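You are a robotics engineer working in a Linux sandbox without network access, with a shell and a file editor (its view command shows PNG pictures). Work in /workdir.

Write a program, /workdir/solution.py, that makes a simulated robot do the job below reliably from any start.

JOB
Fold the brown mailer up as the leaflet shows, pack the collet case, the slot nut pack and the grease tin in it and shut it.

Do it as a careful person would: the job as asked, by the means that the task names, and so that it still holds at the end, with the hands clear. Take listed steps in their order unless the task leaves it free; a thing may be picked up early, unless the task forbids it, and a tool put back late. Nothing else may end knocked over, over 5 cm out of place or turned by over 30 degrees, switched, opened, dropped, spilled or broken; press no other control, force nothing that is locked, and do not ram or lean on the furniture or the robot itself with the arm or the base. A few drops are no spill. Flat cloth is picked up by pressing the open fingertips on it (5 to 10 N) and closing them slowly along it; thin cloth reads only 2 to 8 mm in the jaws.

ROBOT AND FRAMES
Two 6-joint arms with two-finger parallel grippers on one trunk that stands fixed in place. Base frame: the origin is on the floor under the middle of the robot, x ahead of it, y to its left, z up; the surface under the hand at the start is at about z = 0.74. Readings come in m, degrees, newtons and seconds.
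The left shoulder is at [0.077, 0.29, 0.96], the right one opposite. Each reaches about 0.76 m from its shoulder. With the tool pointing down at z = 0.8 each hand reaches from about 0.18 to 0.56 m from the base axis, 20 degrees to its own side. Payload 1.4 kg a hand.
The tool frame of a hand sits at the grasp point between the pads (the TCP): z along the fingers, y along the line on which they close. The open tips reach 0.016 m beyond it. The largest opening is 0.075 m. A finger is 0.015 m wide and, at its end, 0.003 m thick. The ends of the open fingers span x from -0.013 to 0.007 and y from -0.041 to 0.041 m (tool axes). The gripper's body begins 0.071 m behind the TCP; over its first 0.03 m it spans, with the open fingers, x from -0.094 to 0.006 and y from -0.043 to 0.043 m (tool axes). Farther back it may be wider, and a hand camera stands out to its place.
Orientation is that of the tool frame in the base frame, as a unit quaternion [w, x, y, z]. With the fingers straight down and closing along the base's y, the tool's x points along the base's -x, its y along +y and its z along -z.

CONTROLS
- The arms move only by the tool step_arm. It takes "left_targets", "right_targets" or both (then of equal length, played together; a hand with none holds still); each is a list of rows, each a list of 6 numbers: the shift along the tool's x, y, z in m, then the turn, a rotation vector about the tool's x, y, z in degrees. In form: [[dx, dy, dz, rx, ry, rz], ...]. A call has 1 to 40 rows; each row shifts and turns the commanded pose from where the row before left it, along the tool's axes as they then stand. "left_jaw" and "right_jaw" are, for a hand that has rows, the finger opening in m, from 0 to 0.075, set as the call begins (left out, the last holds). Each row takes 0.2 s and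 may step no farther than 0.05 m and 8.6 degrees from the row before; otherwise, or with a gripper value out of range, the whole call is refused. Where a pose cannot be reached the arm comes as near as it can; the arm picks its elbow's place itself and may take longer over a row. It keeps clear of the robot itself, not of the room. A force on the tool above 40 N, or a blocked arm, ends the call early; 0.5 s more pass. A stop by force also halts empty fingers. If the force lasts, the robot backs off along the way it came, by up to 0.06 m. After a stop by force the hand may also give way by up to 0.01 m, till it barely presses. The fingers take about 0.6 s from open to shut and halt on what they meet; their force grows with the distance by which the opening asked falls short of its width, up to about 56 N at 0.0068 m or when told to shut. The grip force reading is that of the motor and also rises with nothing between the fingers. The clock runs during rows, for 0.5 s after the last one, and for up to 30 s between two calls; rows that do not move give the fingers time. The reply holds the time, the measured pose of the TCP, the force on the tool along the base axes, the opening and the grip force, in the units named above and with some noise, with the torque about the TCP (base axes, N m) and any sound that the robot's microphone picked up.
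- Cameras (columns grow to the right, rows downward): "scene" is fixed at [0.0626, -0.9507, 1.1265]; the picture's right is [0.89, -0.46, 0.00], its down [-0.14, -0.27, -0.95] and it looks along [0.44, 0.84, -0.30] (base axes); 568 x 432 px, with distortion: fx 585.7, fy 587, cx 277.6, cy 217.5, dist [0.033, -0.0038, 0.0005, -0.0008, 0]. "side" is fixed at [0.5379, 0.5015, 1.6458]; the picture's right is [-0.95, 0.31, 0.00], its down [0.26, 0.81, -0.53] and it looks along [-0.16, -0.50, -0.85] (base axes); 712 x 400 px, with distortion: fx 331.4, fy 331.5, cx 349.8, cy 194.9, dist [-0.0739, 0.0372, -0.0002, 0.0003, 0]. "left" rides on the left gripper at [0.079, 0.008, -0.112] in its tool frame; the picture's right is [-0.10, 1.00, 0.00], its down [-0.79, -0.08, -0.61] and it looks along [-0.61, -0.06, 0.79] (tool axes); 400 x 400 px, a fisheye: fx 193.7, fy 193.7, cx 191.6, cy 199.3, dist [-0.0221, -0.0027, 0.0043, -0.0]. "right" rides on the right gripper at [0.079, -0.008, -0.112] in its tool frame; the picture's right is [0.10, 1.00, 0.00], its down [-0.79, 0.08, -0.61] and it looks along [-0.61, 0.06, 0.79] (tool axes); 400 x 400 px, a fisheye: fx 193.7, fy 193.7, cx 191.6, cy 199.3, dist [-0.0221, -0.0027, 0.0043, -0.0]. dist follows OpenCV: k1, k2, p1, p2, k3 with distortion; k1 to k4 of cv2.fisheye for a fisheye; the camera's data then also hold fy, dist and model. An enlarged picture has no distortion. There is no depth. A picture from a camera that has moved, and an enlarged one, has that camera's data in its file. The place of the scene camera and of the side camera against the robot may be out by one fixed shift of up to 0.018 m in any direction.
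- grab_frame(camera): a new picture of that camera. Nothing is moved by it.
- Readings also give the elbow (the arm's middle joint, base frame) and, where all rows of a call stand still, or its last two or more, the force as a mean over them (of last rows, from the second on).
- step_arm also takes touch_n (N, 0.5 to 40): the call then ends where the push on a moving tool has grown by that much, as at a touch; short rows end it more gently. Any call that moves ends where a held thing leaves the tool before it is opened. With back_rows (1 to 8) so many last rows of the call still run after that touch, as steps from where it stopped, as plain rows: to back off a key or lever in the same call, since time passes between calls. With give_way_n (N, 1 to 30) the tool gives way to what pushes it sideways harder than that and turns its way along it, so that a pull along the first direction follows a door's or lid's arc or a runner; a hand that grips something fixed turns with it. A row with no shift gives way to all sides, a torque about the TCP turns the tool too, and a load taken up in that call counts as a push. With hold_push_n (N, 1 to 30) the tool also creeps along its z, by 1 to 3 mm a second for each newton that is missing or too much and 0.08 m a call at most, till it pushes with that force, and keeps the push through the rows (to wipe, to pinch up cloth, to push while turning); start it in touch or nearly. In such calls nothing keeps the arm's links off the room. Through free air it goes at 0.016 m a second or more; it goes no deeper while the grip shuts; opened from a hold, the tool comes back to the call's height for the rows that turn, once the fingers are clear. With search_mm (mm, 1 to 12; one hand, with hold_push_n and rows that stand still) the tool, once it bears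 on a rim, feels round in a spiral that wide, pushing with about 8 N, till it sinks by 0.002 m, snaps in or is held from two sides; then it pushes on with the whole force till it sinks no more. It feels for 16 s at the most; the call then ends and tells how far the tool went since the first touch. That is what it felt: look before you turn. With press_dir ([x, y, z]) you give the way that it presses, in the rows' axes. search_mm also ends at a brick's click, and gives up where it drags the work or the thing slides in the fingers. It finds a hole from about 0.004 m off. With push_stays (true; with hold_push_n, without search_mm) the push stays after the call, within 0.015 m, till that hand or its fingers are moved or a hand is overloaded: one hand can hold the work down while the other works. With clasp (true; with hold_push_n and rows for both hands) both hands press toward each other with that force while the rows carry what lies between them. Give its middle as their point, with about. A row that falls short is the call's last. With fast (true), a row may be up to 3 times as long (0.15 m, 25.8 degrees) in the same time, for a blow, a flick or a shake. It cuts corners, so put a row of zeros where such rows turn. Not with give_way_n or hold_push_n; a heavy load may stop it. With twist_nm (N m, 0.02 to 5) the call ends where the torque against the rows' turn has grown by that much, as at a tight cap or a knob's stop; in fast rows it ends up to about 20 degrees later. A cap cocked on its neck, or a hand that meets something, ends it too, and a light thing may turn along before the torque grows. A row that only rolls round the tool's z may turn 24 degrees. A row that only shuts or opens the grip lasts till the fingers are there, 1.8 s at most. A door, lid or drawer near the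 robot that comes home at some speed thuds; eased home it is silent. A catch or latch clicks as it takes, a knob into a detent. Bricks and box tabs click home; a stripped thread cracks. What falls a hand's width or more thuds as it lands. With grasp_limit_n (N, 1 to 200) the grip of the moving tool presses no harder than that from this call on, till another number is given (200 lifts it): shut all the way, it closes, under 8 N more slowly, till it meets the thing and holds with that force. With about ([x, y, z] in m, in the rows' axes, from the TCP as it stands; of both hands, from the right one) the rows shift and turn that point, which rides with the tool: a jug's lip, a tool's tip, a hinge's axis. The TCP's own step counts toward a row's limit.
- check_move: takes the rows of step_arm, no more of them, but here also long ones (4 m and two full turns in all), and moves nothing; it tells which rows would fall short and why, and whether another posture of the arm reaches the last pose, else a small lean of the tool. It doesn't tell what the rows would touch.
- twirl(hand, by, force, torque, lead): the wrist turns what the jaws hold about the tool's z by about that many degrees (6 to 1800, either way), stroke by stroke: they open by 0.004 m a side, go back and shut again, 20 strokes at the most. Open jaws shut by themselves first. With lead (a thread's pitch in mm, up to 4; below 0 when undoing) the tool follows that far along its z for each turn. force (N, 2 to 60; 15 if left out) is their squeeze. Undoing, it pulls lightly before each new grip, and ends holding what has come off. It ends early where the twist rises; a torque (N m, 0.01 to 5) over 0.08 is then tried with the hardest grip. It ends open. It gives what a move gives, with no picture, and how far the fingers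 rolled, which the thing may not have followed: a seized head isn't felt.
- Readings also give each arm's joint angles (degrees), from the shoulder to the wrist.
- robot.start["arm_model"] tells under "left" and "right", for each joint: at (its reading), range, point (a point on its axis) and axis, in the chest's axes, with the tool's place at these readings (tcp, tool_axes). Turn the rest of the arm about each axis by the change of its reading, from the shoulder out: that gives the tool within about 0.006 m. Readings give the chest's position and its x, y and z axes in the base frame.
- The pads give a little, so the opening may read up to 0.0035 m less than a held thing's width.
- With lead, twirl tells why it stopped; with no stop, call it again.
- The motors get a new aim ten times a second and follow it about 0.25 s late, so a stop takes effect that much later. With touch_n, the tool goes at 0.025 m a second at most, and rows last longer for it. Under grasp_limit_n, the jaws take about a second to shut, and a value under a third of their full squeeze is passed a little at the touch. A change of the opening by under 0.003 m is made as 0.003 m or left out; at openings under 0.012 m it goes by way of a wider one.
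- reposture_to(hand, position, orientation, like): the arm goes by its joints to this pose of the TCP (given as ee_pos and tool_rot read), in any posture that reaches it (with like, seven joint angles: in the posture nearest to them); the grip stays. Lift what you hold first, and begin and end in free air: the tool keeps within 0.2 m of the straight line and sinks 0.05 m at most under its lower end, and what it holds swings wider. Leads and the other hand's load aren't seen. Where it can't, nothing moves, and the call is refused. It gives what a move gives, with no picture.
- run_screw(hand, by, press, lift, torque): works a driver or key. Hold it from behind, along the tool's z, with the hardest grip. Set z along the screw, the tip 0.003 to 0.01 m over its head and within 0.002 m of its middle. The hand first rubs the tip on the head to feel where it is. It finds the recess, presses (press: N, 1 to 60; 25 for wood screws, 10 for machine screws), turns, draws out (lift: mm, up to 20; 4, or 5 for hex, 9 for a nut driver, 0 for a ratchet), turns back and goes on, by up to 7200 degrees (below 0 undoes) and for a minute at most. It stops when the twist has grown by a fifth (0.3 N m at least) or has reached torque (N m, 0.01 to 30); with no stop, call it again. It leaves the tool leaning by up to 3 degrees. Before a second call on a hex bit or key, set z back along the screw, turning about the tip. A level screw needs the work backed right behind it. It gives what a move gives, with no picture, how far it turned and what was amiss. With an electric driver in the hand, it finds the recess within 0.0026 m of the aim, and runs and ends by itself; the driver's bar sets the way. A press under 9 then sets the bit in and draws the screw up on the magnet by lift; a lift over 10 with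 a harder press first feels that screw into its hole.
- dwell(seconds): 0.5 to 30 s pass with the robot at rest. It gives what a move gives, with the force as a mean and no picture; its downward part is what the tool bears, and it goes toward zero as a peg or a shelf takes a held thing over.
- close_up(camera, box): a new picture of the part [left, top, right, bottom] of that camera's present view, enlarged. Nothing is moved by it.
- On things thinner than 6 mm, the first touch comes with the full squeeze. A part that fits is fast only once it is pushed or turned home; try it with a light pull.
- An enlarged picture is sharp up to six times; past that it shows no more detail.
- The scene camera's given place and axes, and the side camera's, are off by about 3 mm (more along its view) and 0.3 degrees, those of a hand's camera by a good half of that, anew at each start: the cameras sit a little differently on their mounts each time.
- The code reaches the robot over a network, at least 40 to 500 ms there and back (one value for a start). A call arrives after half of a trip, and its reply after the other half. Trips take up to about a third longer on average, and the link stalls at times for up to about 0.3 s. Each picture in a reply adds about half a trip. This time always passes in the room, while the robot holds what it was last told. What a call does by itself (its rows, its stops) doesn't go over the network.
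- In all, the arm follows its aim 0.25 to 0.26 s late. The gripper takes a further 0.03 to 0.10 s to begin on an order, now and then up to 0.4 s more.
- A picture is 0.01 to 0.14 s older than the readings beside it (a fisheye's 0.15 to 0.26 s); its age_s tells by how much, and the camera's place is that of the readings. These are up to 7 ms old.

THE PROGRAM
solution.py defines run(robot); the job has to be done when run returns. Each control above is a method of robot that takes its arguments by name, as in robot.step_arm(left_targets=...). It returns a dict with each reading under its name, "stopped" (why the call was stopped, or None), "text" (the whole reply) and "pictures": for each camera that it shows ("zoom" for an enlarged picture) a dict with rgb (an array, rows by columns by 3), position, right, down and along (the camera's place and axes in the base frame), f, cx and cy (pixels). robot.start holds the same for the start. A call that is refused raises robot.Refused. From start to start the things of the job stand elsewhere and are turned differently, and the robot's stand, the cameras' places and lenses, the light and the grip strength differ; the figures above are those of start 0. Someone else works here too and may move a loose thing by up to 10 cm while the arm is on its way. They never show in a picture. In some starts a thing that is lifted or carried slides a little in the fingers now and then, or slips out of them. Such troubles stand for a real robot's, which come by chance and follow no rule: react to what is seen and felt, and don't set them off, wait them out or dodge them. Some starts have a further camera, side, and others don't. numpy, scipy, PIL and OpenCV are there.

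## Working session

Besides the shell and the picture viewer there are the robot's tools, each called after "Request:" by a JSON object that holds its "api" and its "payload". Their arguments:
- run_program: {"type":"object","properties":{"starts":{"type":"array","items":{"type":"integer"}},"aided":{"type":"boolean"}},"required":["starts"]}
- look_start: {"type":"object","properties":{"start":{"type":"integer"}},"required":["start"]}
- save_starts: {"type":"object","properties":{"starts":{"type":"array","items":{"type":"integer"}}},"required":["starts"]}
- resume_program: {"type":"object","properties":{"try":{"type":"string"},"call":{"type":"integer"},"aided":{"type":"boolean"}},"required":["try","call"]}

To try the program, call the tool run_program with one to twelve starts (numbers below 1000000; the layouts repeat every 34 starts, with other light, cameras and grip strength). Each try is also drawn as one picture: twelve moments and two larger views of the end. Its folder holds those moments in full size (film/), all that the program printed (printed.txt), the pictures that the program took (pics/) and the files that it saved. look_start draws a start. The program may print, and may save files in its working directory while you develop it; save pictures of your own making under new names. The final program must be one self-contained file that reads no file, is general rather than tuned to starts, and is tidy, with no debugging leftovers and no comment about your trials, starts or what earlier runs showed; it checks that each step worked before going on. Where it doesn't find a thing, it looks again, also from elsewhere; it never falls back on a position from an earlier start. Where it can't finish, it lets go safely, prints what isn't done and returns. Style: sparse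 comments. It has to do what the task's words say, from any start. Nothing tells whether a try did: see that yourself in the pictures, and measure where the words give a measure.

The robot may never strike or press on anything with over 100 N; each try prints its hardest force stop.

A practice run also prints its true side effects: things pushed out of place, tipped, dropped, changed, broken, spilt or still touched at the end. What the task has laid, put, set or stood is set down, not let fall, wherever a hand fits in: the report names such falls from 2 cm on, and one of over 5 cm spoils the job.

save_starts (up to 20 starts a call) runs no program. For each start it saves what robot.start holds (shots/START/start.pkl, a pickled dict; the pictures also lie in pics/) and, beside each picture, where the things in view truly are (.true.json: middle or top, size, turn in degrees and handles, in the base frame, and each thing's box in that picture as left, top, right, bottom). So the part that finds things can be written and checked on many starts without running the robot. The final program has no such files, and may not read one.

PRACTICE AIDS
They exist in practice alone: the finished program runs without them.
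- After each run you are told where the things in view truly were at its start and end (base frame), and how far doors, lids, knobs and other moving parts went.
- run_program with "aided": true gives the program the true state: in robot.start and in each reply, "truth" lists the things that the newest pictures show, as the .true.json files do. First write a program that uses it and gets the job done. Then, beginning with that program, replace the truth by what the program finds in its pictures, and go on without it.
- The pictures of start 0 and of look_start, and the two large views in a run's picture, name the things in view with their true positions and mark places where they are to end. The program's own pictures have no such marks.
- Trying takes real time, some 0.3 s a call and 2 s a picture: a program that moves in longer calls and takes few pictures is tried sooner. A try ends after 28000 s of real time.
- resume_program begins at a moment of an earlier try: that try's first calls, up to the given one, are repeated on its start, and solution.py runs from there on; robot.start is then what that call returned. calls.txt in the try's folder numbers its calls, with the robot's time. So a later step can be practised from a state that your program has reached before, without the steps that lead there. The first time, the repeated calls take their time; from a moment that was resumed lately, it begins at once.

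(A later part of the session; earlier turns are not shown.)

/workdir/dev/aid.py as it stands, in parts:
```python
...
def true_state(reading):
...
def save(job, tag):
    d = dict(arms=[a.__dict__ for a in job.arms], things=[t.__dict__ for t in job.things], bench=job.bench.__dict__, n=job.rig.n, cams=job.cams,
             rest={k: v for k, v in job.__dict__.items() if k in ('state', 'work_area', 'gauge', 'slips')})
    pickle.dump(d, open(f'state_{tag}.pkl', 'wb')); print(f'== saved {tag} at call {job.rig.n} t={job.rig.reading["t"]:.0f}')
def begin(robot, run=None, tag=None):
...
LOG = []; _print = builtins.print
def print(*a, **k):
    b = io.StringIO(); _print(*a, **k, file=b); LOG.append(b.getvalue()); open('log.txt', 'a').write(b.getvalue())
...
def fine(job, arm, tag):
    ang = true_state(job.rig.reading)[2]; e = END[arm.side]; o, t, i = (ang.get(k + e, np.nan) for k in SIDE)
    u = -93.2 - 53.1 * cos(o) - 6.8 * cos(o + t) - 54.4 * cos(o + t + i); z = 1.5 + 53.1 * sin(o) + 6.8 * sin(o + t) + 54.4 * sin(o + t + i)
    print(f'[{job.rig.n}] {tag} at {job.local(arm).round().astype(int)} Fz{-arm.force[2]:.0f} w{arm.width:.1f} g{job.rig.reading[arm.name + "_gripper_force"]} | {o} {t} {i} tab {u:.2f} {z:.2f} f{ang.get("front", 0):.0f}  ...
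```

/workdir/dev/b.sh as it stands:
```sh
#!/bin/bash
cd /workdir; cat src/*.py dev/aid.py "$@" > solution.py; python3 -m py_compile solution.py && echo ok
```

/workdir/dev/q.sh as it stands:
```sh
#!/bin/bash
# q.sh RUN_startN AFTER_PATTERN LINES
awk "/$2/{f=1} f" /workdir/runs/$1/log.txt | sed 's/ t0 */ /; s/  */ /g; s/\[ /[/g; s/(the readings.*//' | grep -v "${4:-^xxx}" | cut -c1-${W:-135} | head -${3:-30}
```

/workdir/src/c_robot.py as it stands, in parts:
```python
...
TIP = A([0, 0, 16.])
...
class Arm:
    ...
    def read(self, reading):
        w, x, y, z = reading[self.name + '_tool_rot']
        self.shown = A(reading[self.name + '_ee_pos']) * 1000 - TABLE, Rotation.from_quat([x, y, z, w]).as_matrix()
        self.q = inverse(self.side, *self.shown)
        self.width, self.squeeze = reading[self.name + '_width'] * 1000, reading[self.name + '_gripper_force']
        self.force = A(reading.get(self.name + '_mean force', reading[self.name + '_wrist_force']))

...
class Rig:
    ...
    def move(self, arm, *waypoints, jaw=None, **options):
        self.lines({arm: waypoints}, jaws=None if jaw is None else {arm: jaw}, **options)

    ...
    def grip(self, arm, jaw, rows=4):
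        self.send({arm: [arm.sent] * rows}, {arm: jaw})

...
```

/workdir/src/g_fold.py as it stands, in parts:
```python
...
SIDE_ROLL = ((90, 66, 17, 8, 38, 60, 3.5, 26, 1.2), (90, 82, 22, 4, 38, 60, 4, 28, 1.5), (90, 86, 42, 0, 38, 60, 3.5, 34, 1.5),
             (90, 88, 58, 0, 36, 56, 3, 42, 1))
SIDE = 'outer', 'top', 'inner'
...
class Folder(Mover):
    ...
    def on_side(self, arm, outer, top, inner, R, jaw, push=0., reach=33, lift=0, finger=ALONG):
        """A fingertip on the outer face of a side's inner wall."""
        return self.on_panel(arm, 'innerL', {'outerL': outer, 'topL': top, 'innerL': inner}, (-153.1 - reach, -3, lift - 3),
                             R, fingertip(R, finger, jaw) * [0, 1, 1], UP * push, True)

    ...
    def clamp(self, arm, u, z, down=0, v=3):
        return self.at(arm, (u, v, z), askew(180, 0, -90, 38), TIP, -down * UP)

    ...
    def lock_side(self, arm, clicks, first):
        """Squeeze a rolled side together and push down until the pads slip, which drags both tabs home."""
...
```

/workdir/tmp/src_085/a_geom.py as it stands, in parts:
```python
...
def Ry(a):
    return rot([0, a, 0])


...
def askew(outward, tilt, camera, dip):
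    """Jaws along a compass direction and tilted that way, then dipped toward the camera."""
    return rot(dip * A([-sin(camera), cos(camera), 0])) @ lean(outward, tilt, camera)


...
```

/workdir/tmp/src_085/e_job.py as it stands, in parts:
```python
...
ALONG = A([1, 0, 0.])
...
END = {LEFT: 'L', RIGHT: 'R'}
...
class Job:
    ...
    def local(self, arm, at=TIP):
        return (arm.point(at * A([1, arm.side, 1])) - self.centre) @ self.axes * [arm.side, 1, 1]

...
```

```bash
cd /workdir && cat > dev/x6.py <<'EOF'
_tell = tell
def tell(job, tag='', arm=None, at=TIP):
    if arm is not None and tag[:4] in ('shut', 'ease', 'slid', '(90,'): fine(job, arm, tag[:14])
    else: _tell(job, tag, arm, at)
def roll(job, arm, stages):
    def pose(outer, top, inner, tilt, dip, jaw, push, reach, inward, lift=0):
        R = Ry(-tilt) @ askew(180, 0, -90, dip)
        pose = job.on_side(arm, outer, top, inner, R, jaw, push, reach, lift)
        pose.push += job.axes @ ALONG * arm.side * inward
        return pose
    for st in stages:
        job.rig.move(arm, pose(*st), jaw=st[5], speed=50, rest=0)
        at = pose(*st).at * [1, arm.side, 1]
        ang = true_state(job.rig.reading)[2]; e = END[arm.side]
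        print(st, job.local(arm, at).round(), ((pose(*st).place - job.centre) @ job.axes * [arm.side, 1, 1]).round(), (-arm.force @ job.axes * [arm.side, 1, 1]).round(), [ang.get(k + e) for k in SIDE])
def run(robot):
    job = begin(robot, '094_start93', 'h')
    R, L = job.right, job.left
    try:
        roll(job, R, SIDE_ROLL)
        job.lock_side(R, 2, False)
    except SystemExit: pass
    _print(''.join(LOG[:40]))
EOF
dev/b.sh dev/x6.py
```

```text
ok
```

Request:
{"api": "resume_program", "payload": {"try": "094_start93", "call": 246, "aided": true}}

```text
start 93: the program ran to its end; ended at 697 s after 65 calls; force stops 0; side effects: mailer is still touched; mailer left front ear is still touched; mailer left back ear is still touched; mailer left side is still touched; picture: runs/095_start93/film.png
truly, at the start (base frame, m): brown mailer middle [0.367, -0.035, 0.741], turned -25.0 degrees; collet case middle [0.222, -0.348, 0.75], turned -17.0 degrees; brown mailer inside top [0.369, -0.031, 0.743], turned -25.0 degrees; slot nut pack middle [0.253, -0.206, 0.751], turned -170.0 degrees; grease tin middle [0.238, 0.28, 0.749], turned -63.0 degrees; brown mailer front wall middle [0.333, -0.107, 0.741], turned to 0.0 degrees (shut 90.0, open 0.0); brown mailer right front ear middle [0.436, -0.155, 0.741], turned to -0.0 degrees (shut 90.0, open 0.0); brown mailer left outer wall middle [0.259, 0.017, 0.741], turned to -0.0 degrees (shut 90.0, open 0.0); brown mailer left wall top middle [0.232, 0.029, 0.741], turned to 0.0 degrees (shut 90.0, open 0.0); brown mailer left back ear middle [0.299, 0.085, 0.741], turned to 0.0 degrees (shut 90.0, open 0.0); brown mailer left inner wall middle [0.206, 0.042, 0.741], turned to 0.0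 degrees (shut 90.0, open 0.0); brown mailer left front ear middle [0.231, -0.058, 0.741], turned to -0.0 degrees (shut 90.0, open 0.0); brown mailer back wall middle [0.402, 0.038, 0.741], turned to -0.0 degrees (shut 90.0, open 0.0); brown mailer left lid wing middle [0.345, 0.154, 0.741], turned to 0.0 degrees (shut 90.0, open 0.0); brown mailer right outer wall middle [0.476, -0.086, 0.741], turned to -0.0 degrees (shut 90.0, open 0.0); brown mailer right wall top middle [0.503, -0.099, 0.741], turned to 0.0 degrees (shut 90.0, open 0.0)
truly, at the end (base frame, m): brown mailer middle [0.379, 0.078, 0.742], turned -92.0 degrees; collet case middle [0.222, -0.348, 0.75], turned -17.0 degrees; brown mailer inside top [0.383, 0.078, 0.743], turned -92.0 degrees; slot nut pack middle [0.253, -0.206, 0.751], turned -170.0 degrees; grease tin middle [0.238, 0.28, 0.749], turned -63.0 degrees; brown mailer right inner wall middle [0.375, -0.023, 0.799], turned to 69.9 degrees (shut 90.0, open 0.0); brown mailer left front ear middle [0.352, 0.17, 0.766], turned to 88.2 degrees (shut 90.0, open 0.0); brown mailer left outer wall middle [0.383, 0.198, 0.742], turned to 0.4 degrees (shut 90.0, open 0.0); brown mailer left back ear middle [0.412, 0.167, 0.766], turned to 88.1 degrees (shut 90.0, open 0.0); brown mailer right wall top middle [0.374, -0.048, 0.787], turned to 38.6 degrees (shut 90.0, open 0.0); brown mailer right front ear middle [0.346, -0.012, 0.766], turned to 87.7 degrees (shut 90.0, open 0.0); brown mailer right outer wall middle [0.375, -0.032, 0.763], turned to 51.9 degrees (shut 90.0, open 0.0); brown mailer left wall top middle [0.384, 0.228, 0.742], turned to 0.0 degrees (shut 90.0, open 0.0); brown mailer right back ear middle [0.405, -0.014, 0.766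], turned to 87.7 degrees (shut 90.0, open 0.0); brown mailer right lid wing middle [0.427, -0.025, 0.848], turned to -1.3 degrees (shut 90.0, open 0.0); brown mailer left inner wall middle [0.385, 0.257, 0.742], turned to -0.0 degrees (shut 90.0, open 0.0)
truly, parts that move: brown mailer front wall turns from 90 (shut) to 0 (open) degrees: 0 at the start, 0 to 91.6 on the way, 91.6 at the end; brown mailer right front ear turns from 90 (shut) to 0 (open) degrees: -0 at the start, -0 to 90.2 on the way, 87.7 at the end; brown mailer left outer wall turns from 90 (shut) to 0 (open) degrees: -0 at the start, -0 to 0.6 on the way, 0.4 at the end; brown mailer left wall top turns from 90 (shut) to 0 (open) degrees: 0 at the start, 0 to 0.1 on the way, 0 at the end; brown mailer left back ear turns from 90 (shut) to 0 (open) degrees: 0 at the start, 0 to 88.3 on the way, 88.1 at the end; brown mailer left inner wall turns from 90 (shut) to 0 (open) degrees: 0 at the start, 0 to 0 on the way, -0 at the end; brown mailer left front ear turns from 90 (shut) to 0 (open) degrees: -0 at the start, -0 to 88.3 on the way, 88.2 at the end; brown mailer back wall turns from 90 (shut) to 0 (open) degrees: -0 at the start, -0 to 77.3 on the way, 77.2 at the end
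89   0  17] Fz-20 w8.8 g17.9 | 90.2 64.8 115.0 tab -86.85 3.07 f92 b92
[264] slid 22 at [-91  -2  13] Fz-23 w8.6 g32.2 | 90.2 65.4 114.5 tab -86.92 3.01 f92 b92
  [265] text: right hand short: row 1 (row 1: the arm would meet the robot's body; short by 0.008 m and 1.0 degrees)
[268] shut 33.3 at [-89   4  18] Fz0 w8.6 g33.3 | 90.2 65.2 114.7 tab -86.93 3.03 f92 b92
[270] eased 32.6 at [-89   4  18] Fz0 w8.6 g32.6 | 90.2 64.3 115.5 tab -86.88 3.13 f92 b92
[272] eased 34.7 at [-89   4  18] Fz-0 w8.6 g34.7 | 90.2 64.1 115.7 tab -86.89 3.15 f92 b92
[274] eased 33.3 at [-88   4  18] Fz0 w8.6 g33.3 | 90.3 63.5 116.3 tab -86.92 3.20 f92 b92
[275] slid 10 at [-89   0  15] Fz-8 w8.6 g33.4 | 90.3 63.5 116.2 tab -86.82 3.20 f92 b92
[276] slid 14 at [-89  -1  15] Fz-18 w8.6 g33.2 | 90.3 63.5 116.2 tab -86.82 3.20 f92 b92
[277] slid 18 at [-91  -3  13] Fz-22 w8.6 g33.8 | 90.3 63.6 116.2 tab -86.91 3.19 f92 b92
[278] slid 22 at [-93  -5   9] Fz-26 w8.6 g33.0 | 90.3 63.7 116.1 tab -86.91 3.18 f92 b92
  [279] text: right hand short: row 1 (row 1: the arm would meet the robot's body; short by 0.021 m and 4.0 degrees)
[282] shut 35.3 at [-89   4  17] Fz-0 w8.4 g35.3 | 90.3 64.1 115.7 tab -86.88 3.14 f92 b92
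[284] eased 17.2 at [-89   3  17] Fz0 w8.8 g17.2 | 90.3 63.8 115.9 tab -86.80 3.17 f92 b92
[285] slid 10 at [-89   1  15] Fz-8 w8.8 g17.7 | 90.3 63.8 115.9 tab -86.80 3.17 f92 b92
[286] slid 14 at [-90   0  15] Fz-17 w8.8 g17.9 | 90.3 63.9 115.9 tab -86.89 3.16 f92 b92
[287] slid 18 at [-92  -3  12] Fz-19 w8.8 g18.0 | 90.3 64.3 115.5 tab -86.87 3.12 f92 b92
  [288] text: right hand short: row 1 (row 1: the arm would meet the robot's body; short by 0.013 m and 2.0 degrees)
[291] shut 37.2 at [-90   2  15] Fz0 w8.4 g37.2 | 90.3 64.5 115.3 tab -86.86 3.09 f92 b92
[293] eased 12.1 at [-90   1  15] Fz0 w8.8 g12.1 | 90.3 63.6 116.1 tab -86.82 3.19 f92 b92
[294] slid 10 at [-90  -3  13] Fz-8 w8.8 g12.0 | 90.3 63.5 116.2 tab -86.82 3.20 f92 b92
[295] slid 14 at [-91  -3  11] Fz-18 w8.8 g14.9 | 90.3 64.5 115.3 tab -86.86 3.09 f92 b92
[296] slid 18 at [-92  -5   7] Fz-19 w9.0 g16.2 | 90.2 65.5 114.4 tab -86.91 3.00 f92 b92
[299] shut 37.3 at [-90  -2   9] Fz0 w8.6 g37.3 | 90.3 63.7 116.1 tab -86.91 3.18 f92 b92
[301] eased 33.3 at [-90  -3  10] Fz0 w8.6 g33.3 | 90.3 63.0 116.7 tab -86.85 3.25 f92 b92
[303] eased 32.4 at [-90  -3  10] Fz0 w8.6 g32.4 | 90.3 63.0 116.8 tab -86.94 3.25 f92 b92
[305] eased 32.6 at [-90  -3  10] Fz0 w8.6 g32.6 | 90.3 62.6 117.1 tab -86.87 3.30 f92 b92
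```

```bash
cd /workdir && head -16 runs/095_start93/log.txt | cut -c1-150
```

```text
(90, 66, 17, 8, 38, 60, 3.5, 26, 1.2) [-55.  -4.  65.] [-62.  -3.  64.] [ 0.  1. -3.] [89.9, 65.8, 14.4]
(90, 82, 22, 4, 38, 60, 4, 28, 1.5) [-55.  -5.  51.] [-59.  -3.  52.] [ 1. -0. -4.] [89.7, 71.0, 32.8]
(90, 86, 42, 0, 38, 60, 3.5, 34, 1.5) [-55.  -1.  38.] [-58.  -3.  37.] [-1.  1. -3.] [89.6, 71.5, 52.4]
(90, 88, 58, 0, 36, 56, 3, 42, 1) [-62.  -1.  23.] [-60.  -3.  22.] [-1.  1. -2.] [89.5, 71.7, 75.6]
[252] shut 19.4 at [-88   4  19] Fz0 w8.8 g19.4 | 90.0 68.4 111.6 tab -86.88 2.70 f92 b92
[253] slid 10 at [-88   2  17] Fz-8 w8.8 g19.1 | 90.1 68.0 112.0 tab -86.89 2.74 f92 b92
[254] slid 14 at [-89   0  16] Fz-16 w8.8 g19.1 | 90.1 68.0 112.0 tab -86.89 2.74 f92 b92
[255] slid 18 at [-89  -1  15] Fz-20 w8.8 g19.0 | 90.1 68.1 111.9 tab -86.89 2.73 f92 b92
[256] slid 22 at [-92  -3  11] Fz-24 w9.0 g19.1 | 90.1 68.4 111.6 tab -86.88 2.69 f92 b92
  [257] text: right hand short: row 1 (row 1: the arm would meet the robot's body; short by 0.021 m and 4.0 degrees)
[260] shut 18.3 at [-88   5  22] Fz0 w8.8 g18.3 | 90.2 64.4 115.4 tab -86.87 3.12 f92 b92
[261] slid 10 at [-88   2  19] Fz-5 w8.8 g17.9 | 90.2 64.5 115.3 tab -86.87 3.11 f92 b92
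[262] slid 14 at [-88   1  18] Fz-15 w8.8 g18.3 | 90.2 64.5 115.3 tab -86.87 3.11 f92 b92
[263] slid 18 at [-89   0  17] Fz-20 w8.8 g17.9 | 90.2 64.8 115.0 tab -86.85 3.07 f92 b92
[264] slid 22 at [-91  -2  13] Fz-23 w8.6 g32.2 | 90.2 65.4 114.5 tab -86.92 3.01 f92 b92
  [265] text: right hand short: row 1 (row 1: the arm would meet the robot's body; short by 0.008 m and 1.0 degrees)
```

```bash
cd /workdir && python3 - <<'EOF'
s=open('dev/x6.py').read()
s=s[:s.index('def run(robot)')]+'''
def walls(job, arm, tag):
    ang = true_state(job.rig.reading)[2]
    print(tag, job.local(arm).round(1), (-arm.force @ job.axes * [arm.side, 1, 1]).round(1), f"f{ang.get('front', 0):.1f} b{ang.get('back', 0):.1f}")
def run(robot):
    job = begin(robot, '094_start93', 'h')
    R, L = job.right, job.left
    try:
        roll(job, R, [*SIDE_ROLL[:2], (90, 48, 20, 10, 38, 60, 2.5, 28, .5)])
        walls(job, L, 'start')
        for z, push in ((5, 6), (5, 3), (5, 1.5), (5, 0), (6, 0), (7, 0), (8, 0), (9, 0)):
            job.rig.move(L, job.clamp(L, -93, z, push, 6.5), speed=25, rest=2)
            walls(job, L, f'{z} {push}')
            if true_state(job.rig.reading)[2].get('front') < 89.5: break
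        roll(job, R, SIDE_ROLL)
        walls(job, L, 'rolled')
        job.lock_side(R, 2, False)
    except SystemExit: pass
    _print(''.join(LOG[:26]))
'''
open('dev/x6.py','w').write(s)
EOF
dev/b.sh dev/x6.py
```

```text
ok
```

Request:
{"api": "resume_program", "payload": {"try": "094_start93", "call": 246, "aided": true}}

```text
start 93: the program ran to its end; ended at 632 s after 29 calls; force stops 0; side effects: mailer left front ear is still touched; mailer left back ear is still touched; picture: runs/096_start93/film.png
truly, at the start (base frame, m): brown mailer middle [0.367, -0.035, 0.741], turned -25.0 degrees; collet case middle [0.222, -0.348, 0.75], turned -17.0 degrees; brown mailer inside top [0.369, -0.031, 0.743], turned -25.0 degrees; slot nut pack middle [0.253, -0.206, 0.751], turned -170.0 degrees; grease tin middle [0.238, 0.28, 0.749], turned -63.0 degrees; brown mailer front wall middle [0.333, -0.107, 0.741], turned to 0.0 degrees (shut 90.0, open 0.0); brown mailer right front ear middle [0.436, -0.155, 0.741], turned to -0.0 degrees (shut 90.0, open 0.0); brown mailer left outer wall middle [0.259, 0.017, 0.741], turned to -0.0 degrees (shut 90.0, open 0.0); brown mailer left wall top middle [0.232, 0.029, 0.741], turned to 0.0 degrees (shut 90.0, open 0.0); brown mailer left back ear middle [0.299, 0.085, 0.741], turned to 0.0 degrees (shut 90.0, open 0.0); brown mailer left inner wall middle [0.206, 0.042, 0.741], turned to 0.0 degrees (shut 90.0, open 0.0); brown mailer left front ear middle [0.231, -0.058, 0.741], turned to -0.0 degrees (shut 90.0, open 0.0); brown mailer back wall middle [0.402, 0.038, 0.741], turned to -0.0 degrees (shut 90.0, open 0.0); brown mailer left lid wing middle [0.345, 0.154, 0.741],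 turned to 0.0 degrees (shut 90.0, open 0.0); brown mailer right outer wall middle [0.476, -0.086, 0.741], turned to -0.0 degrees (shut 90.0, open 0.0); brown mailer right wall top middle [0.503, -0.099, 0.741], turned to 0.0 degrees (shut 90.0, open 0.0)
truly, at the end (base frame, m): brown mailer middle [0.38, 0.079, 0.742], turned -90.0 degrees; collet case middle [0.222, -0.348, 0.75], turned -17.0 degrees; slot nut pack middle [0.253, -0.206, 0.751], turned -170.0 degrees; grease tin middle [0.238, 0.28, 0.749], turned -63.0 degrees; brown mailer left front ear middle [0.349, 0.171, 0.769], turned to 87.2 degrees (shut 90.0, open 0.0); brown mailer right wall top middle [0.38, -0.011, 0.795], turned to 80.2 degrees (shut 90.0, open 0.0); brown mailer left outer wall middle [0.381, 0.199, 0.743], turned to 0.2 degrees (shut 90.0, open 0.0); brown mailer left back ear middle [0.412, 0.17, 0.769], turned to 87.4 degrees (shut 90.0, open 0.0); brown mailer right inner wall middle [0.38, -0.007, 0.77], turned to 98.9 degrees (shut 90.0, open 0.0); brown mailer right outer wall middle [0.38, -0.014, 0.768], turned to 89.5 degrees (shut 90.0, open 0.0); brown mailer left wall top middle [0.381, 0.229, 0.743], turned to 0.0 degrees (shut 90.0, open 0.0); brown mailer right front ear middle [0.348, -0.011, 0.768], turned to 89.4 degrees (shut 90.0, open 0.0); brown mailer right lid wing middle [0.438, -0.023, 0.848], turned to -1.4 degrees (shut 90.0, open 0.0); brown mailer right back ear middle [0.411, -0.011, 0.768], turned to 89.4 degrees (shut 90.0, open 0.0); brown mailer left inner wall middle [0.381, 0.259, 0.744], turned to -0.0 degrees (shut 90.0, open 0.0); brown mailer front wall middle [0.325, 0.08, 0.768], turned to 87.0 degrees (shut 90.0, open 0.0)
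truly, parts that move: brown mailer front wall turns from 90 (shut) to 0 (open) degrees: 0 at the start, 0 to 91.2 on the way, 87 at the end; brown mailer right front ear turns from 90 (shut) to 0 (open) degrees: -0 at the start, -0 to 89.9 on the way, 89.4 at the end; brown mailer left outer wall turns from 90 (shut) to 0 (open) degrees: -0 at the start, -0 to 0.3 on the way, 0.2 at the end; brown mailer left wall top turns from 90 (shut) to 0 (open) degrees: 0 at the start, 0 to 0.1 on the way, 0 at the end; brown mailer left back ear turns from 90 (shut) to 0 (open) degrees: 0 at the start, 0 to 91.6 on the way, 87.4 at the end; brown mailer left inner wall turns from 90 (shut) to 0 (open) degrees: 0 at the start, 0 to 0 on the way, -0 at the end; brown mailer left front ear turns from 90 (shut) to 0 (open) degrees: -0 at the start, -0 to 91.4 on the way, 87.2 at the end; brown mailer back wall turns from 90 (shut) to 0 (open) degrees: -0 at the start, -0 to -0 on the way, -0 at the end
(90, 66, 17, 8, 38, 60, 3.5, 26, 1.2) [-55.  -4.  65.] [-62.  -3.  64.] [ 1.  1. -2.] [89.9, 66.3, 14.5]
(90, 82, 22, 4, 38, 60, 4, 28, 1.5) [-54.  -5.  52.] [-59.  -3.  52.] [ 1.  0. -4.] [89.7, 71.0, 31.3]
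(90, 48, 20, 10, 38, 60, 2.5, 28, 0.5) [-61.  -5.  71.] [-63.  -3.  72.] [-2. -1. -0.] [85.0, 57.6, 20.3]
start [-93.    4.    3.7] [ -0.1   0.1 -10.2] f91.7 b91.7
5 6 [-92.5   4.5   4.4] [ 0.3  0.5 -8.2] f91.7 b91.7
5 3 [-93.    5.3   4.6] [ 0.6  2.  -6.2] f91.7 b91.7
5 1.5 [-93.2   5.7   4.8] [-0.   1.6 -4.6] f91.7 b91.7
5 0 [-93.1   6.    5.1] [ 0.5  1.8 -4.4] f91.7 b91.7
6 0 [-93.1   5.4   5.7] [-1.1 -1.   0.1] f91.7 b91.7
7 0 [-93.4   5.5   6. ] [-0.6 -1.   0.1] f91.7 b91.7
8 0 [-93.5   4.9   7. ] [-0.5 -0.4 -0. ] f91.7 b91.7
9 0 [-93.7   4.3   8.1] [-0.6 -0.7 -0.1] f91.2 b91.1
(90, 66, 17, 8, 38, 60, 3.5, 26, 1.2) [-58.  -5.  63.] [-62.  -3.  64.] [ 1.  0. -4.] [85.3, 67.3, 22.3]
(90, 82, 22, 4, 38, 60, 4, 28, 1.5) [-58.  -6.  48.] [-59.  -3.  52.] [ 1.  0. -2.] [85.1, 88.5, 24.5]
(90, 86, 42, 0, 38, 60, 3.5, 34, 1.5) [-54.  -3.  40.] [-58.  -3.  37.] [-0.  1. -3.] [85.3, 87.0, 35.1]
(90, 88, 58, 0, 36, 56, 3, 42, 1) [-62.  -2.  23.] [-60.  -3.  22.] [-1.  2. -2.] [88.6, 98.3, 48.4]
rolled [-93.8   4.1   8. ] [-1.1 -0.8  0. ] f91.2 b91.1
[263] shut 30.6 at [-83   2  23] Fz0 w8.8 g30.6 | 89.9 70.7 109.4 tab -86.88 2.46 f88 b89
[265] eased 35.5 at [-88   3  21] Fz0 w8.6 g35.5 | 89.9 70.6 109.5 tab -86.88 2.47 f88 b89
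[267] eased 34.6 at [-88   3  21] Fz0 w8.6 g34.6 | 90.0 69.8 110.3 tab -86.91 2.55 f88 b88
[269] eased 16.0 at [-88   3  21] Fz-0 w9.0 g16.0 | 89.8 73.0 107.1 tab -86.79 2.21 f87 b88
[270] slid 10 at [-88   0  20] Fz-9 w9.0 g16.2 | 89.8 73.2 107.0 tab -86.88 2.19 f87 b88
[271] slid 14 at [-88   0  19] Fz-17 w9.0 g16.4 | 89.7 76.1 104.2 tab -86.89 1.87 f87 b88
  [272] text: heard: click, click
[272] slid 18 at [-89  -2  15] Fz-21 w9.5 g17.3 | 89.6 80.4 100.0 tab -86.87 1.38 f87 b88
```

```bash
cd /workdir && grep stations runs/093_start*/log.txt | cut -c10-; W=150 dev/q.sh 093_start96 'saved e' 70 'prised\|under\|scooped\|eased'
```

```text
start68/log.txt:stations [385.  35. -90.] [386.   30.5 -90. ] [392.   33.6 -90. ]
start69/log.txt:stations [376.  35. -90.] [374.   40.9 -90. ] [392.   33.6 -90. ]
start72/log.txt:stations [376.  35. -90.] [374.   93.2 -90. ] [392.   33.6 -90. ]
start76/log.txt:stations [376.  70. -90.] [374. 135. -90.] [392.   33.6 -90. ]
start82/log.txt:stations [384.  35. -90.] [384.5  30.5 -90. ] [392.   33.6 -90. ]
start83/log.txt:stations [385.  35. -90.] [386.   30.5 -90. ] [392.   33.6 -90. ]
start84/log.txt:stations [385.  35. -90.] [386.   30.5 -90. ] [392.   33.6 -90. ]
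start85/log.txt:stations [385.  35. -90.] [386.   30.5 -90. ] [392.   33.6 -90. ]
start91/log.txt:stations [384.  35. -90.] [384.5  30.5 -90. ] [392.   33.6 -90. ]
start93/log.txt:stations [376.  35. -90.] [374.   81.8 -90. ] [392.   33.6 -90. ]
start96/log.txt:stations [382.  35. -90.] [368.   30.5 -90. ] [392.   33.6 -90. ]
start99/log.txt:stations [382.  35. -90.] [368.   51.4 -90. ] [392.   33.6 -90. ]
== saved e at call 260 t=594
[264] span 5 z -1.6 -0.8 | 381,31 y-86.8 back=76
[266] drag [[-204, 0], [204, 0]] (3, 3) [382.8 32.1 -87.6] -> [368. 30.5 -90. ] | 364,28 y-90.0 wingR=2
[269] seen [361.3 28.6 -90.3] err [-2.7 0.6 -0.3] beL=79/84
[273] straddle at [-98 0 4] F [2 2 -16] w43.9 | 364,28 y-90.0 wingL=6
[279] let go | 364,28 y-90.0 outerR=0 topR=13 innerR=4
[293] (90, 38, 17, 12, 38, 50, 3, 28, 0) at [-59 -2 82] F [2 1 -3] w49.9 | 364,28 y-89.8 front=83 feR=90 beR=93 outerR=90 topR=42 innerR=17
[300] ears at [-92 8 20] F [0 0 0] w2.7 | 364,28 y-89.8 feL=87 beL=87
[301] ears held at [-93 1 4] F [0 1 -15] w3.2 | 364,28 y-89.8 front=88 back=91 feL=85 beL=85 beR=90 wingR=-0 topR=44 innerR=16
[305] (90, 88, 58, 0, 36, 56, 3, 42, 1) at [-63 -3 19] F [-1 1 -2] w56.2 | 364,28 y-89.8 outerR=89 topR=98 innerR=50
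[307] shut 32.6 at [-91 5 23] F [-1 0 1] w8.7 | 365,28 y-89.7 outerR=90 topR=70 innerR=110
[314] slid 10 at [-91 3 20] F [-1 0 -10] w8.7 | 365,28 y-89.8 
[315] slid 14 at [-91 2 19] F [0 1 -20] w8.7 | 365,28 y-89.8 
 [316] text: right hand short: row 1 (row 1: the arm would meet the robot's body; short by 0.022 m and 4.0 degrees)
[319] shut 28.8 at [-91 5 23] F [1 0 0] w8.8 | 365,28 y-90.0 topR=74 innerR=107
[326] slid 10 at [-91 3 20] F [0 -2 -8] w8.7 | 365,28 y-90.2 
[327] slid 14 at [-91 2 20] F [2 0 -16] w8.7 | 365,28 y-90.2 
 [328] text: right hand short: row 1 (row 1: the arm would meet the robot's body; short by 0.016 m and 3.0 degrees)
[338] ears at [-93 2 19] F [0 0 1] w2.3 | 364,29 y-90.7 front=84 feL=87 beL=87 innerR=104
[339] ears held at [-89 2 15] F [2 7 -23] w2.5 | 364,29 y-90.7 front=87 feL=94 beL=94
[340] shut 36.9 at [-91 6 23] F [0 0 0] w8.7 | 364,29 y-90.7 innerR=105
[347] slid 10 at [-90 3 21] F [1 0 -9] w8.7 | 365,29 y-90.7 
[348] slid 14 at [-91 2 20] F [1 2 -18] w8.7 | 365,29 y-90.7 
 [349] text: right hand short: row 1 (row 1: the arm would meet the robot's body; short by 0.022 m and 4.0 degrees)
[359] ears at [-95 9 18] F [0 0 0] w3.2 | 366,29 y-90.6 front=85 feL=86 beL=86 innerR=104
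[360] ears held at [-91 8 5] F [-1 2 -12] w2.9 | 366,28 y-90.9 front=90 feL=90 beL=90
[361] shut 37.5 at [-91 3 22] F [0 0 0] w8.7 | 366,28 y-90.9 
[368] slid 10 at [-93 0 19] F [-1 -1 -8] w8.7 | 366,28 y-90.9 feL=89 beL=89
 [369] text: right hand short: row 2 (row 2: the arm would meet the robot's body; short by 0.009 m and 2.0 degrees)
[372] shut 35.2 at [-91 1 20] F [0 0 0] w8.8 | 366,28 y-90.9 
[379] slid 10 at [-91 -1 19] F [0 0 -7] w8.7 | 366,28 y-90.5 front=92
[380] slid 14 at [-92 -1 18] F [0 0 -15] w8.7 | 366,28 y-90.5 
 [381] text: right hand short: row 1 (row 1: the arm would meet the robot's body; short by 0.02 m and 4.0 degrees)
[391] ears at [-93 5 18] F [0 0 0] w2.5 | 366,29 y-91.0 feL=87 beL=87 innerR=102
[392] ears held at [-91 4 12] F [2 8 -26] w2.5 | 367,28 y-91.2 feL=92 beL=92 topR=77
[393] shut 35.2 at [-90 3 22] F [-1 -1 0] w8.8 | 367,28 y-91.2 
[400] slid 10 at [-91 2 21] F [0 0 -10] w9.1 | 368,28 y-91.2 
[401] slid 14 at [-90 1 20] F [1 3 -19] w8.8 | 368,28 y-91.2 
 [402] text: right hand short: row 1 (row 1: the arm would meet the robot's body; short by 0.018 m and 3.0 degrees)
[410] out | 369,28 y-90.9 feL=86 beL=80 innerR=102
[418] seen [365.3 27.3 -91.6] err [-3.7 -0.7 -0.7] beL=80/84 beR=90/82 outerR=90/93 topR=77/51 innerR=102/77
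[423] straddle at [-96 2 4] F [2 1 -16] w43.9 | 369,28 y-90.7 
[426] caught | 369,28 y-90.9 
[427] caught | 369,28 y-90.9 front=87 back=86
[428] caught | 369,28 y-90.9 
[436] ears at [-92 6 16] F [0 0 0] w2.9 | 370,28 y-90.4 feL=88 beL=88
[437] ears held at [-90 5 5] F [1 2 -12] w2.9 | 371,27 y-90.2 t1 front=92 back=92 feL=89 beL=89 topR=79 innerR=100
[439] shut 33.6 at [-90 2 17] F [-2 -1 1] w8.8 | 371,28 y-90.4 t1 innerR=102
[446] slid 10 at [-90 -1 16] F [-1 -1 -6] w8.7 | 370,28 y-90.5 
[447] slid 14 at [-90 -2 15] F [2 1 -17] w8.7 | 370,28 y-90.5 
 [448] text: right hand short: row 1 (row 1: the arm would meet the robot's body; short by 0.021 m and 4.0 degrees)
[451] shut 36.0 at [-89 3 20] F [-1 0 0] w8.8 | 371,28 y-90.5 t1 
[458] slid 10 at [-90 0 17] F [0 0 -6] w8.8 | 370,28 y-91.1 innerR=101
[459] slid 14 at [-89 -1 17] F [2 1 -16] w8.8 | 370,28 y-91.1 
 [460] text: right hand short: row 1 (row 1: the arm would meet the robot's body; short by 0.006 m and 1.0 degrees)
[470] ears at [-92 3 16] F [0 0 0] w2.7 | 369,28 y-91.2 back=83 innerR=99
[471] ears held at [-91 0 4] F [1 2 -13] w2.9 | 368,27 y-91.9 back=91
[472] shut 39.6 at [-90 1 19] F [0 0 0] w8.7 | 368,27 y-91.7 innerR=101
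[479] slid 10 at [-90 -3 16] F [-1 -1 -10] w9.2 | 368,27 y-91.7 
 [480] text: heard: click, click
[480] slid 14 at [-91 -3 14] F [1 2 -20] w8.8 | 369,27 y-91.6 topR=80
[487] out | 369,27 y-91.9 feL=86 beL=80 innerR=99
[496] seen [366. 26.2 -92.1] err [-3. -0.8 -0.3] beL=80/84
[502] wall held at [-89 1 12] F [0 0 -11] w8.8 | 369,28 y-91.8 
[508] let go | 370,27 y-92.5 topL=11 innerL=7
[522] (90, 38, 17, 12, 38, 50, 3, 28, 0) at [-59 -5 78] F [1 1 -3] w49.9 | 370,27 y-92.2 feL=90 beL=90 outerL=90 topL=42 innerL=22
[526] (90, 88, 58, 0, 36, 56, 3, 42, 1) at [-65 -4 18] F [-1 2 -2] w56.2 | 370,27 y-92.1 outerL=89 topL=98 innerL=51
[528] shut 37.4 at [-91 1 19] F [-1 -1 1] w8.6 | 370,27 y-92.5 outerL=90 topL=70 innerL=110
[535] slid 10 at [-91 -1 18] F [0 0 -8] w8.7 | 370,27 y-92.5 
[536] slid 14 at [-92 -2 17] F [1 2 -18] w8.8 | 370,27 y-92.5 
```

```bash
cd /workdir && python3 - <<'EOF'
s=open('dev/x6.py').read()
s=s[:s.index('def run(robot)')]+'''
def run(robot):
    job = begin(robot, '094_start93', 'h')
    R, L = job.right, job.left; rig = job.rig
    try:
        z0 = job.local(L)[2]
        rig.move(L, job.clamp(L, -93, z0 + 1, 0, 6.5), job.clamp(L, -93, z0 + 6.5, 0, 6.5), speed=25, rest=2); walls(job, L, 'lifted')
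        roll(job, R, [*SIDE_ROLL[:2], (90, 80, 20, 4, 38, 60, 2, 28, 1.8)])
        rig.move(L, job.clamp(L, -93, 6, 3, 6.5), job.clamp(L, -93, 5, 8, 6.5), speed=25); walls(job, L, 'down')
        roll(job, R, SIDE_ROLL[2:])
        walls(job, L, 'rolled')
        rig.move(R, job.clamp(R, -80, 18), jaw=34, speed=30, rest=2)
        save(job, 'r')
        for g in (14, 14, 18, 11):
            rig.move(R, job.clamp(R, -89, 21), jaw=0, speed=30, rest=10, squeeze=g); fine(job, R, f'shut {g}')
            rig.grip(R, 13); fine(job, R, 'open')
    except SystemExit: pass
    _print(''.join(LOG[:26]))
'''
open('dev/x6.py','w').write(s)
EOF
dev/b.sh dev/x6.py
```

```text
ok
```

Request:
{"api": "resume_program", "payload": {"try": "094_start93", "call": 246, "aided": true}}

```text
start 93: the program ran to its end; ended at 620 s after 16 calls; force stops 0; side effects: mailer is still touched; mailer left front ear is still touched; mailer left back ear is still touched; mailer right side is still touched; mailer right inner is still touched; picture: runs/097_start93/film.png
truly, at the start (base frame, m): brown mailer middle [0.367, -0.035, 0.741], turned -25.0 degrees; collet case middle [0.222, -0.348, 0.75], turned -17.0 degrees; brown mailer inside top [0.369, -0.031, 0.743], turned -25.0 degrees; slot nut pack middle [0.253, -0.206, 0.751], turned -170.0 degrees; grease tin middle [0.238, 0.28, 0.749], turned -63.0 degrees; brown mailer front wall middle [0.333, -0.107, 0.741], turned to 0.0 degrees (shut 90.0, open 0.0); brown mailer right front ear middle [0.436, -0.155, 0.741], turned to -0.0 degrees (shut 90.0, open 0.0); brown mailer left outer wall middle [0.259, 0.017, 0.741], turned to -0.0 degrees (shut 90.0, open 0.0); brown mailer left wall top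 middle [0.232, 0.029, 0.741], turned to 0.0 degrees (shut 90.0, open 0.0); brown mailer left back ear middle [0.299, 0.085, 0.741], turned to 0.0 degrees (shut 90.0, open 0.0); brown mailer left inner wall middle [0.206, 0.042, 0.741], turned to 0.0 degrees (shut 90.0, open 0.0); brown mailer left front ear middle [0.231, -0.058, 0.741], turned to -0.0 degrees (shut 90.0, open 0.0); brown mailer back wall middle [0.402, 0.038, 0.741], turned to -0.0 degrees (shut 90.0, open 0.0); brown mailer left lid wing middle [0.345, 0.154, 0.741], turned to 0.0 degrees (shut 90.0, open 0.0); brown mailer right outer wall middle [0.476, -0.086, 0.741], turned to -0.0 degrees (shut 90.0, open 0.0); brown mailer right wall top middle [0.503, -0.099, 0.741], turned to 0.0 degrees (shut 90.0, open 0.0)
truly, at the end (base frame, m): brown mailer middle [0.379, 0.083, 0.742], turned -91.0 degrees; collet case middle [0.222, -0.348, 0.75], turned -17.0 degrees; slot nut pack middle [0.253, -0.206, 0.751], turned -170.0 degrees; grease tin middle [0.238, 0.28, 0.749], turned -63.0 degrees; brown mailer right inner wall middle [0.379, 0.0, 0.771], turned to 93.7 degrees (shut 90.0, open 0.0); brown mailer right outer wall middle [0.378, -0.011, 0.769], turned to 89.0 degrees (shut 90.0, open 0.0); brown mailer right wall top middle [0.379, -0.008, 0.796], turned to 76.2 degrees (shut 90.0, open 0.0); brown mailer left front ear middle [0.35, 0.173, 0.766], turned to 90.3 degrees (shut 90.0, open 0.0); brown mailer right front ear middle [0.349, -0.007, 0.767], turned to 89.5 degrees (shut 90.0, open 0.0); brown mailer left outer wall middle [0.381, 0.203, 0.742], turned to 0.4 degrees (shut 90.0, open 0.0); brown mailer left back ear middle [0.41, 0.172, 0.766], turned to 90.5 degrees (shut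 90.0, open 0.0); brown mailer right back ear middle [0.408, -0.008, 0.767], turned to 89.4 degrees (shut 90.0, open 0.0); brown mailer left wall top middle [0.381, 0.232, 0.742], turned to 0.0 degrees (shut 90.0, open 0.0); brown mailer right lid wing middle [0.43, -0.019, 0.849], turned to -1.4 degrees (shut 90.0, open 0.0); brown mailer left inner wall middle [0.381, 0.262, 0.742], turned to -0.0 degrees (shut 90.0, open 0.0); brown mailer front wall middle [0.326, 0.083, 0.768], turned to 91.5 degrees (shut 90.0, open 0.0)
truly, parts that move: brown mailer front wall turns from 90 (shut) to 0 (open) degrees: 0 at the start, 0 to 91.5 on the way, 91.5 at the end; brown mailer right front ear turns from 90 (shut) to 0 (open) degrees: -0 at the start, -0 to 90 on the way, 89.5 at the end; brown mailer left outer wall turns from 90 (shut) to 0 (open) degrees: -0 at the start, -0 to 0.4 on the way, 0.4 at the end; brown mailer left wall top turns from 90 (shut) to 0 (open) degrees: 0 at the start, 0 to 0.1 on the way, 0 at the end; brown mailer left back ear turns from 90 (shut) to 0 (open) degrees: 0 at the start, 0 to 90.9 on the way, 90.5 at the end; brown mailer left inner wall turns from 90 (shut) to 0 (open) degrees: 0 at the start, 0 to 0 on the way, -0 at the end; brown mailer left front ear turns from 90 (shut) to 0 (open) degrees: -0 at the start, -0 to 90.8 on the way, 90.3 at the end; brown mailer back wall turns from 90 (shut) to 0 (open) degrees: -0 at the start, -0 to -0 on the way, -0 at the end
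lifted [-94.3   4.7   8.7] [-0.5 -0.4 -0.2] f91.2 b91.1
(90, 66, 17, 8, 38, 60, 3.5, 26, 1.2) [-54.  -5.  65.] [-62.  -3.  64.] [ 1.  2. -3.] [90.3, 66.8, 12.3]
(90, 82, 22, 4, 38, 60, 4, 28, 1.5) [-57.  -4.  50.] [-59.  -3.  52.] [ 1.  1. -4.] [86.1, 95.1, 13.0]
(90, 80, 20, 4, 38, 60, 2, 28, 1.8) [-55.  -4.  54.] [-58.  -3.  54.] [-0.  0. -1.] [87.9, 91.3, 9.0]
down [-95.    2.3   4.1] [  0.6   3.6 -11.8] f91.5 b91.7
(90, 86, 42, 0, 38, 60, 3.5, 34, 1.5) [-56.  -2.  39.] [-58.  -3.  37.] [ 1.  2. -4.] [87.9, 98.1, 25.5]
(90, 88, 58, 0, 36, 56, 3, 42, 1) [-61.  -1.  24.] [-60.  -3.  22.] [-1.  2. -1.] [88.6, 98.4, 49.3]
rolled [-94.9   2.3   4. ] [  0.6   2.7 -10.5] f91.5 b91.7
== saved r at call 254 t=602
[255] shut 14 at [-80   4  22] Fz0 w20.8 g13.2 | 88.9 97.2 62.5 tab -67.61 3.22 f92 b92
[256] open at [-82   5  25] Fz-0 w14.9 g18.5 | 88.9 78.4 90.1 tab -75.72 3.00 f92 b92
[257] shut 14 at [-82   4  25] Fz0 w14.7 g15.4 | 88.9 77.9 91.1 tab -76.20 2.95 f92 b92
[258] open at [-82   4  25] Fz0 w14.7 g14.7 | 88.9 77.6 91.5 tab -76.30 2.97 f92 b92
[259] shut 18 at [-82   4  25] Fz1 w14.5 g14.6 | 88.9 77.1 92.3 tab -76.59 2.97 f92 b92
[260] open at [-82   4  25] Fz1 w14.5 g14.4 | 88.9 76.9 92.7 tab -76.78 2.95 f92 b92
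[261] shut 11 at [-82   4  25] Fz1 w14.3 g13.2 | 89.0 76.4 93.4 tab -76.98 2.94 f92 b92
[262] open at [-82   4  25] Fz1 w14.3 g12.6 | 89.0 76.2 93.7 tab -77.08 2.95 f92 b92
```

```bash
cd /workdir && python3 - <<'EOF'
s=open('dev/x6.py').read()
s=s[:s.index('def run(robot)')]+'''
def run(robot):
    job = begin(robot, '094_start93', 'h')
    R, L = job.right, job.left; rig = job.rig
    try:
        roll(job, R, [*SIDE_ROLL[:2], (82, 60, 20, 8, 38, 60, 2.5, 28, .3), (84, 90, 20, 4, 38, 60, 4, 28, 1), *SIDE_ROLL[2:]])
        walls(job, L, 'rolled')
        rig.move(R, job.clamp(R, -80, 18), jaw=34, speed=30, rest=2)
        rig.move(R, job.clamp(R, -89, 21), jaw=6.5, speed=30, rest=4); fine(job, R, 'hard')
        save(job, 'r')
        for g, w in ((14, 12), (14, 12), (14, 13), (10, 12), (18, 12), (7, 12)):
            rig.grip(R, w); fine(job, R, 'open')
            rig.move(R, job.clamp(R, -89, 21), jaw=0, speed=30, rest=8, squeeze=g); fine(job, R, f'shut {g}')
    except SystemExit: pass
    _print(''.join(LOG[:26]))
'''
open('dev/x6.py','w').write(s)
EOF
dev/b.sh dev/x6.py
```

```text
ok
```

Request:
{"api": "resume_program", "payload": {"try": "094_start93", "call": 246, "aided": true}}

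```text
start 93: the program ran to its end; ended at 625 s after 20 calls; force stops 0; side effects: mailer is still touched; mailer left front ear is still touched; mailer left back ear is still touched; mailer right side is still touched; mailer right roll is still touched; mailer right inner is still touched; picture: runs/098_start93/film.png
truly, at the start (base frame, m): brown mailer middle [0.367, -0.035, 0.741], turned -25.0 degrees; collet case middle [0.222, -0.348, 0.75], turned -17.0 degrees; brown mailer inside top [0.369, -0.031, 0.743], turned -25.0 degrees; slot nut pack middle [0.253, -0.206, 0.751], turned -170.0 degrees; grease tin middle [0.238, 0.28, 0.749], turned -63.0 degrees; brown mailer front wall middle [0.333, -0.107, 0.741], turned to 0.0 degrees (shut 90.0, open 0.0); brown mailer right front ear middle [0.436, -0.155, 0.741], turned to -0.0 degrees (shut 90.0, open 0.0); brown mailer left outer wall middle [0.259, 0.017, 0.741], turned to -0.0 degrees (shut 90.0, open 0.0); brown mailer left wall top middle [0.232, 0.029, 0.741], turned to 0.0 degrees (shut 90.0, open 0.0); brown mailer left back ear middle [0.299, 0.085, 0.741], turned to 0.0 degrees (shut 90.0, open 0.0); brown mailer left inner wall middle [0.206, 0.042, 0.741], turned to 0.0 degrees (shut 90.0, open 0.0); brown mailer left front ear middle [0.231, -0.058, 0.741], turned to -0.0 degrees (shut 90.0, open 0.0); brown mailer back wall middle [0.402, 0.038, 0.741], turned to -0.0 degrees (shut 90.0, open 0.0); brown mailer left lid wing middle [0.345, 0.154, 0.741], turned to 0.0 degrees (shut 90.0, open 0.0); brown mailer right outer wall middle [0.476, -0.086, 0.741], turned to -0.0 degrees (shut 90.0, open 0.0); brown mailer right wall top middle [0.503, -0.099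, 0.741], turned to 0.0 degrees (shut 90.0, open 0.0)
truly, at the end (base frame, m): brown mailer middle [0.38, 0.079, 0.741], turned -91.0 degrees; collet case middle [0.222, -0.348, 0.75], turned -17.0 degrees; slot nut pack middle [0.253, -0.206, 0.751], turned -170.0 degrees; grease tin middle [0.238, 0.28, 0.749], turned -63.0 degrees; brown mailer right inner wall middle [0.379, -0.005, 0.792], turned to 109.1 degrees (shut 90.0, open 0.0); brown mailer right outer wall middle [0.378, -0.022, 0.767], turned to 73.5 degrees (shut 90.0, open 0.0); brown mailer left front ear middle [0.352, 0.17, 0.766], turned to 88.1 degrees (shut 90.0, open 0.0); brown mailer right front ear middle [0.349, -0.011, 0.766], turned to 88.8 degrees (shut 90.0, open 0.0); brown mailer right wall top middle [0.378, -0.03, 0.796], turned to 12.1 degrees (shut 90.0, open 0.0); brown mailer left outer wall middle [0.383, 0.199, 0.742], turned to 0.1 degrees (shut 90.0, open 0.0); brown mailer left back ear middle [0.412, 0.169, 0.766], turned to 88.2 degrees (shut 90.0, open 0.0); brown mailer right back ear middle [0.408, -0.012, 0.766], turned to 88.8 degrees (shut 90.0, open 0.0); brown mailer left wall top middle [0.383, 0.228, 0.742], turned to 0.0 degrees (shut 90.0, open 0.0); brown mailer left inner wall middle [0.384, 0.258, 0.742], turned to -0.0 degrees (shut 90.0, open 0.0); brown mailer right lid wing middle [0.43, -0.024, 0.848], turned to -1.4 degrees (shut 90.0, open 0.0); brown mailer front wall middle [0.327, 0.08, 0.768], turned to 91.8 degrees (shut 90.0, open 0.0)
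truly, parts that move: brown mailer front wall turns from 90 (shut) to 0 (open) degrees: 0 at the start, 0 to 91.8 on the way, 91.8 at the end; brown mailer right front ear turns from 90 (shut) to 0 (open) degrees: -0 at the start, -0 to 90.1 on the way, 88.8 at the end; brown mailer left outer wall turns from 90 (shut) to 0 (open) degrees: -0 at the start, -0 to 0.2 on the way, 0.1 at the end; brown mailer left wall top turns from 90 (shut) to 0 (open) degrees: 0 at the start, 0 to 0.1 on the way, 0 at the end; brown mailer left back ear turns from 90 (shut) to 0 (open) degrees: 0 at the start, 0 to 88.2 on the way, 88.2 at the end; brown mailer left inner wall turns from 90 (shut) to 0 (open) degrees: 0 at the start, 0 to 0 on the way, -0 at the end; brown mailer left front ear turns from 90 (shut) to 0 (open) degrees: -0 at the start, -0 to 88.2 on the way, 88.1 at the end; brown mailer back wall turns from 90 (shut) to 0 (open) degrees: -0 at the start, -0 to -0 on the way, -0 at the end
(90, 66, 17, 8, 38, 60, 3.5, 26, 1.2) [-55.  -4.  65.] [-62.  -3.  64.] [ 0.  1. -3.] [89.9, 65.8, 14.4]
(90, 82, 22, 4, 38, 60, 4, 28, 1.5) [-55.  -5.  51.] [-59.  -3.  52.] [ 1. -0. -4.] [89.7, 71.0, 32.8]
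(82, 60, 20, 8, 38, 60, 2.5, 28, 0.3) [-67.  -5.  69.] [-70.  -3.  70.] [-2. -1. -1.] [79.0, 61.8, 23.0]
(84, 90, 20, 4, 38, 60, 4, 28, 1) [-67.  -4.  52.] [-64.  -3.  51.] [ 1.  1. -4.] [76.1, 80.7, 32.6]
(90, 86, 42, 0, 38, 60, 3.5, 34, 1.5) [-57.   0.  42.] [-58.  -3.  37.] [ 0.  1. -4.] [80.2, 62.1, 62.9]
(90, 88, 58, 0, 36, 56, 3, 42, 1) [-53.   3.  29.] [-60.  -3.  22.] [-1.  1. -2.] [72.0, 60.9, 57.9]
rolled [-93.    4.1   3.7] [  0.8   0.9 -12.9] f91.7 b91.7
[254] hard at [-83   4  27] Fz-1 w48.7 g55.1 | 74.2 7.7 113.3 tab -56.12 45.06 f92 b92
== saved r at call 254 t=601
[255] open at [-82   4  27] Fz-1 w48.7 g55.0 | 74.2 7.7 113.3 tab -56.12 45.06 f92 b92
[256] shut 14 at [-83   4  27] Fz-1 w49.3 g17.2 | 73.8 11.0 110.2 tab -56.08 45.18 f92 b92
[257] open at [-82   4  27] Fz-1 w48.7 g51.7 | 74.1 7.9 113.1 tab -56.17 45.13 f92 b92
[258] shut 14 at [-82   4  27] Fz-1 w49.1 g17.6 | 73.8 10.9 110.3 tab -56.10 45.18 f92 b92
[259] open at [-82   5  27] Fz-0 w48.7 g52.1 | 74.1 7.9 113.1 tab -56.17 45.13 f92 b92
[260] shut 14 at [-82   5  27] Fz-1 w49.1 g17.1 | 73.7 10.9 110.3 tab -56.17 45.25 f92 b92
[261] open at [-82   5  27] Fz-0 w48.7 g51.5 | 74.0 7.8 113.1 tab -56.24 45.29 f92 b92
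[262] shut 10 at [-82   5  27] Fz-1 w49.6 g12.2 | 73.6 12.6 108.7 tab -56.07 45.24 f92 b92
[263] open at [-82   5  27] Fz-1 w48.7 g51.0 | 74.0 7.8 113.1 tab -56.24 45.29 f92 b92
[264] shut 18 at [-83   5  27] Fz-0 w49.1 g18.9 | 73.7 10.4 110.7 tab -56.21 45.33 f92 b92
[265] open at [-83   5  27] Fz0 w48.5 g51.9 | 74.1 6.8 114.1 tab -56.28 45.20 f92 b92
[266] shut 7 at [-82   5  27] Fz-0 w49.6 g10.7 | 73.5 12.1 109.1 tab -56.18 45.39 f92 b92
```

```bash
cd /workdir && python3 - <<'EOF'
s=open('dev/x6.py').read()
s=s[:s.index('def run(robot)')]+'''
def run(robot):
    job = begin(robot, '097_start93', 'r')
    R, L = job.right, job.left; rig = job.rig
    try:
        rig.move(R, job.clamp(R, -89, 21), jaw=6.5, speed=30, rest=4); fine(job, R, 'hard')
        rig.move(R, job.clamp(R, -89, 21), jaw=0, speed=30, rest=6, squeeze=12); fine(job, R, f'relax 12')
        for g, w in ((14, 12), (14, 12), (14, 13), (10, 12), (18, 12), (7, 12), (14, 12), (11, 12)):
            rig.grip(R, w); fine(job, R, 'open')
            rig.move(R, job.clamp(R, -89, 21), jaw=0, speed=30, rest=8, squeeze=g); fine(job, R, f'shut {g}')
    except SystemExit: pass
    _print(''.join(LOG[:26]))
'''
open('dev/x6.py','w').write(s)
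EOF
dev/b.sh dev/x6.py
```

```text
ok
```

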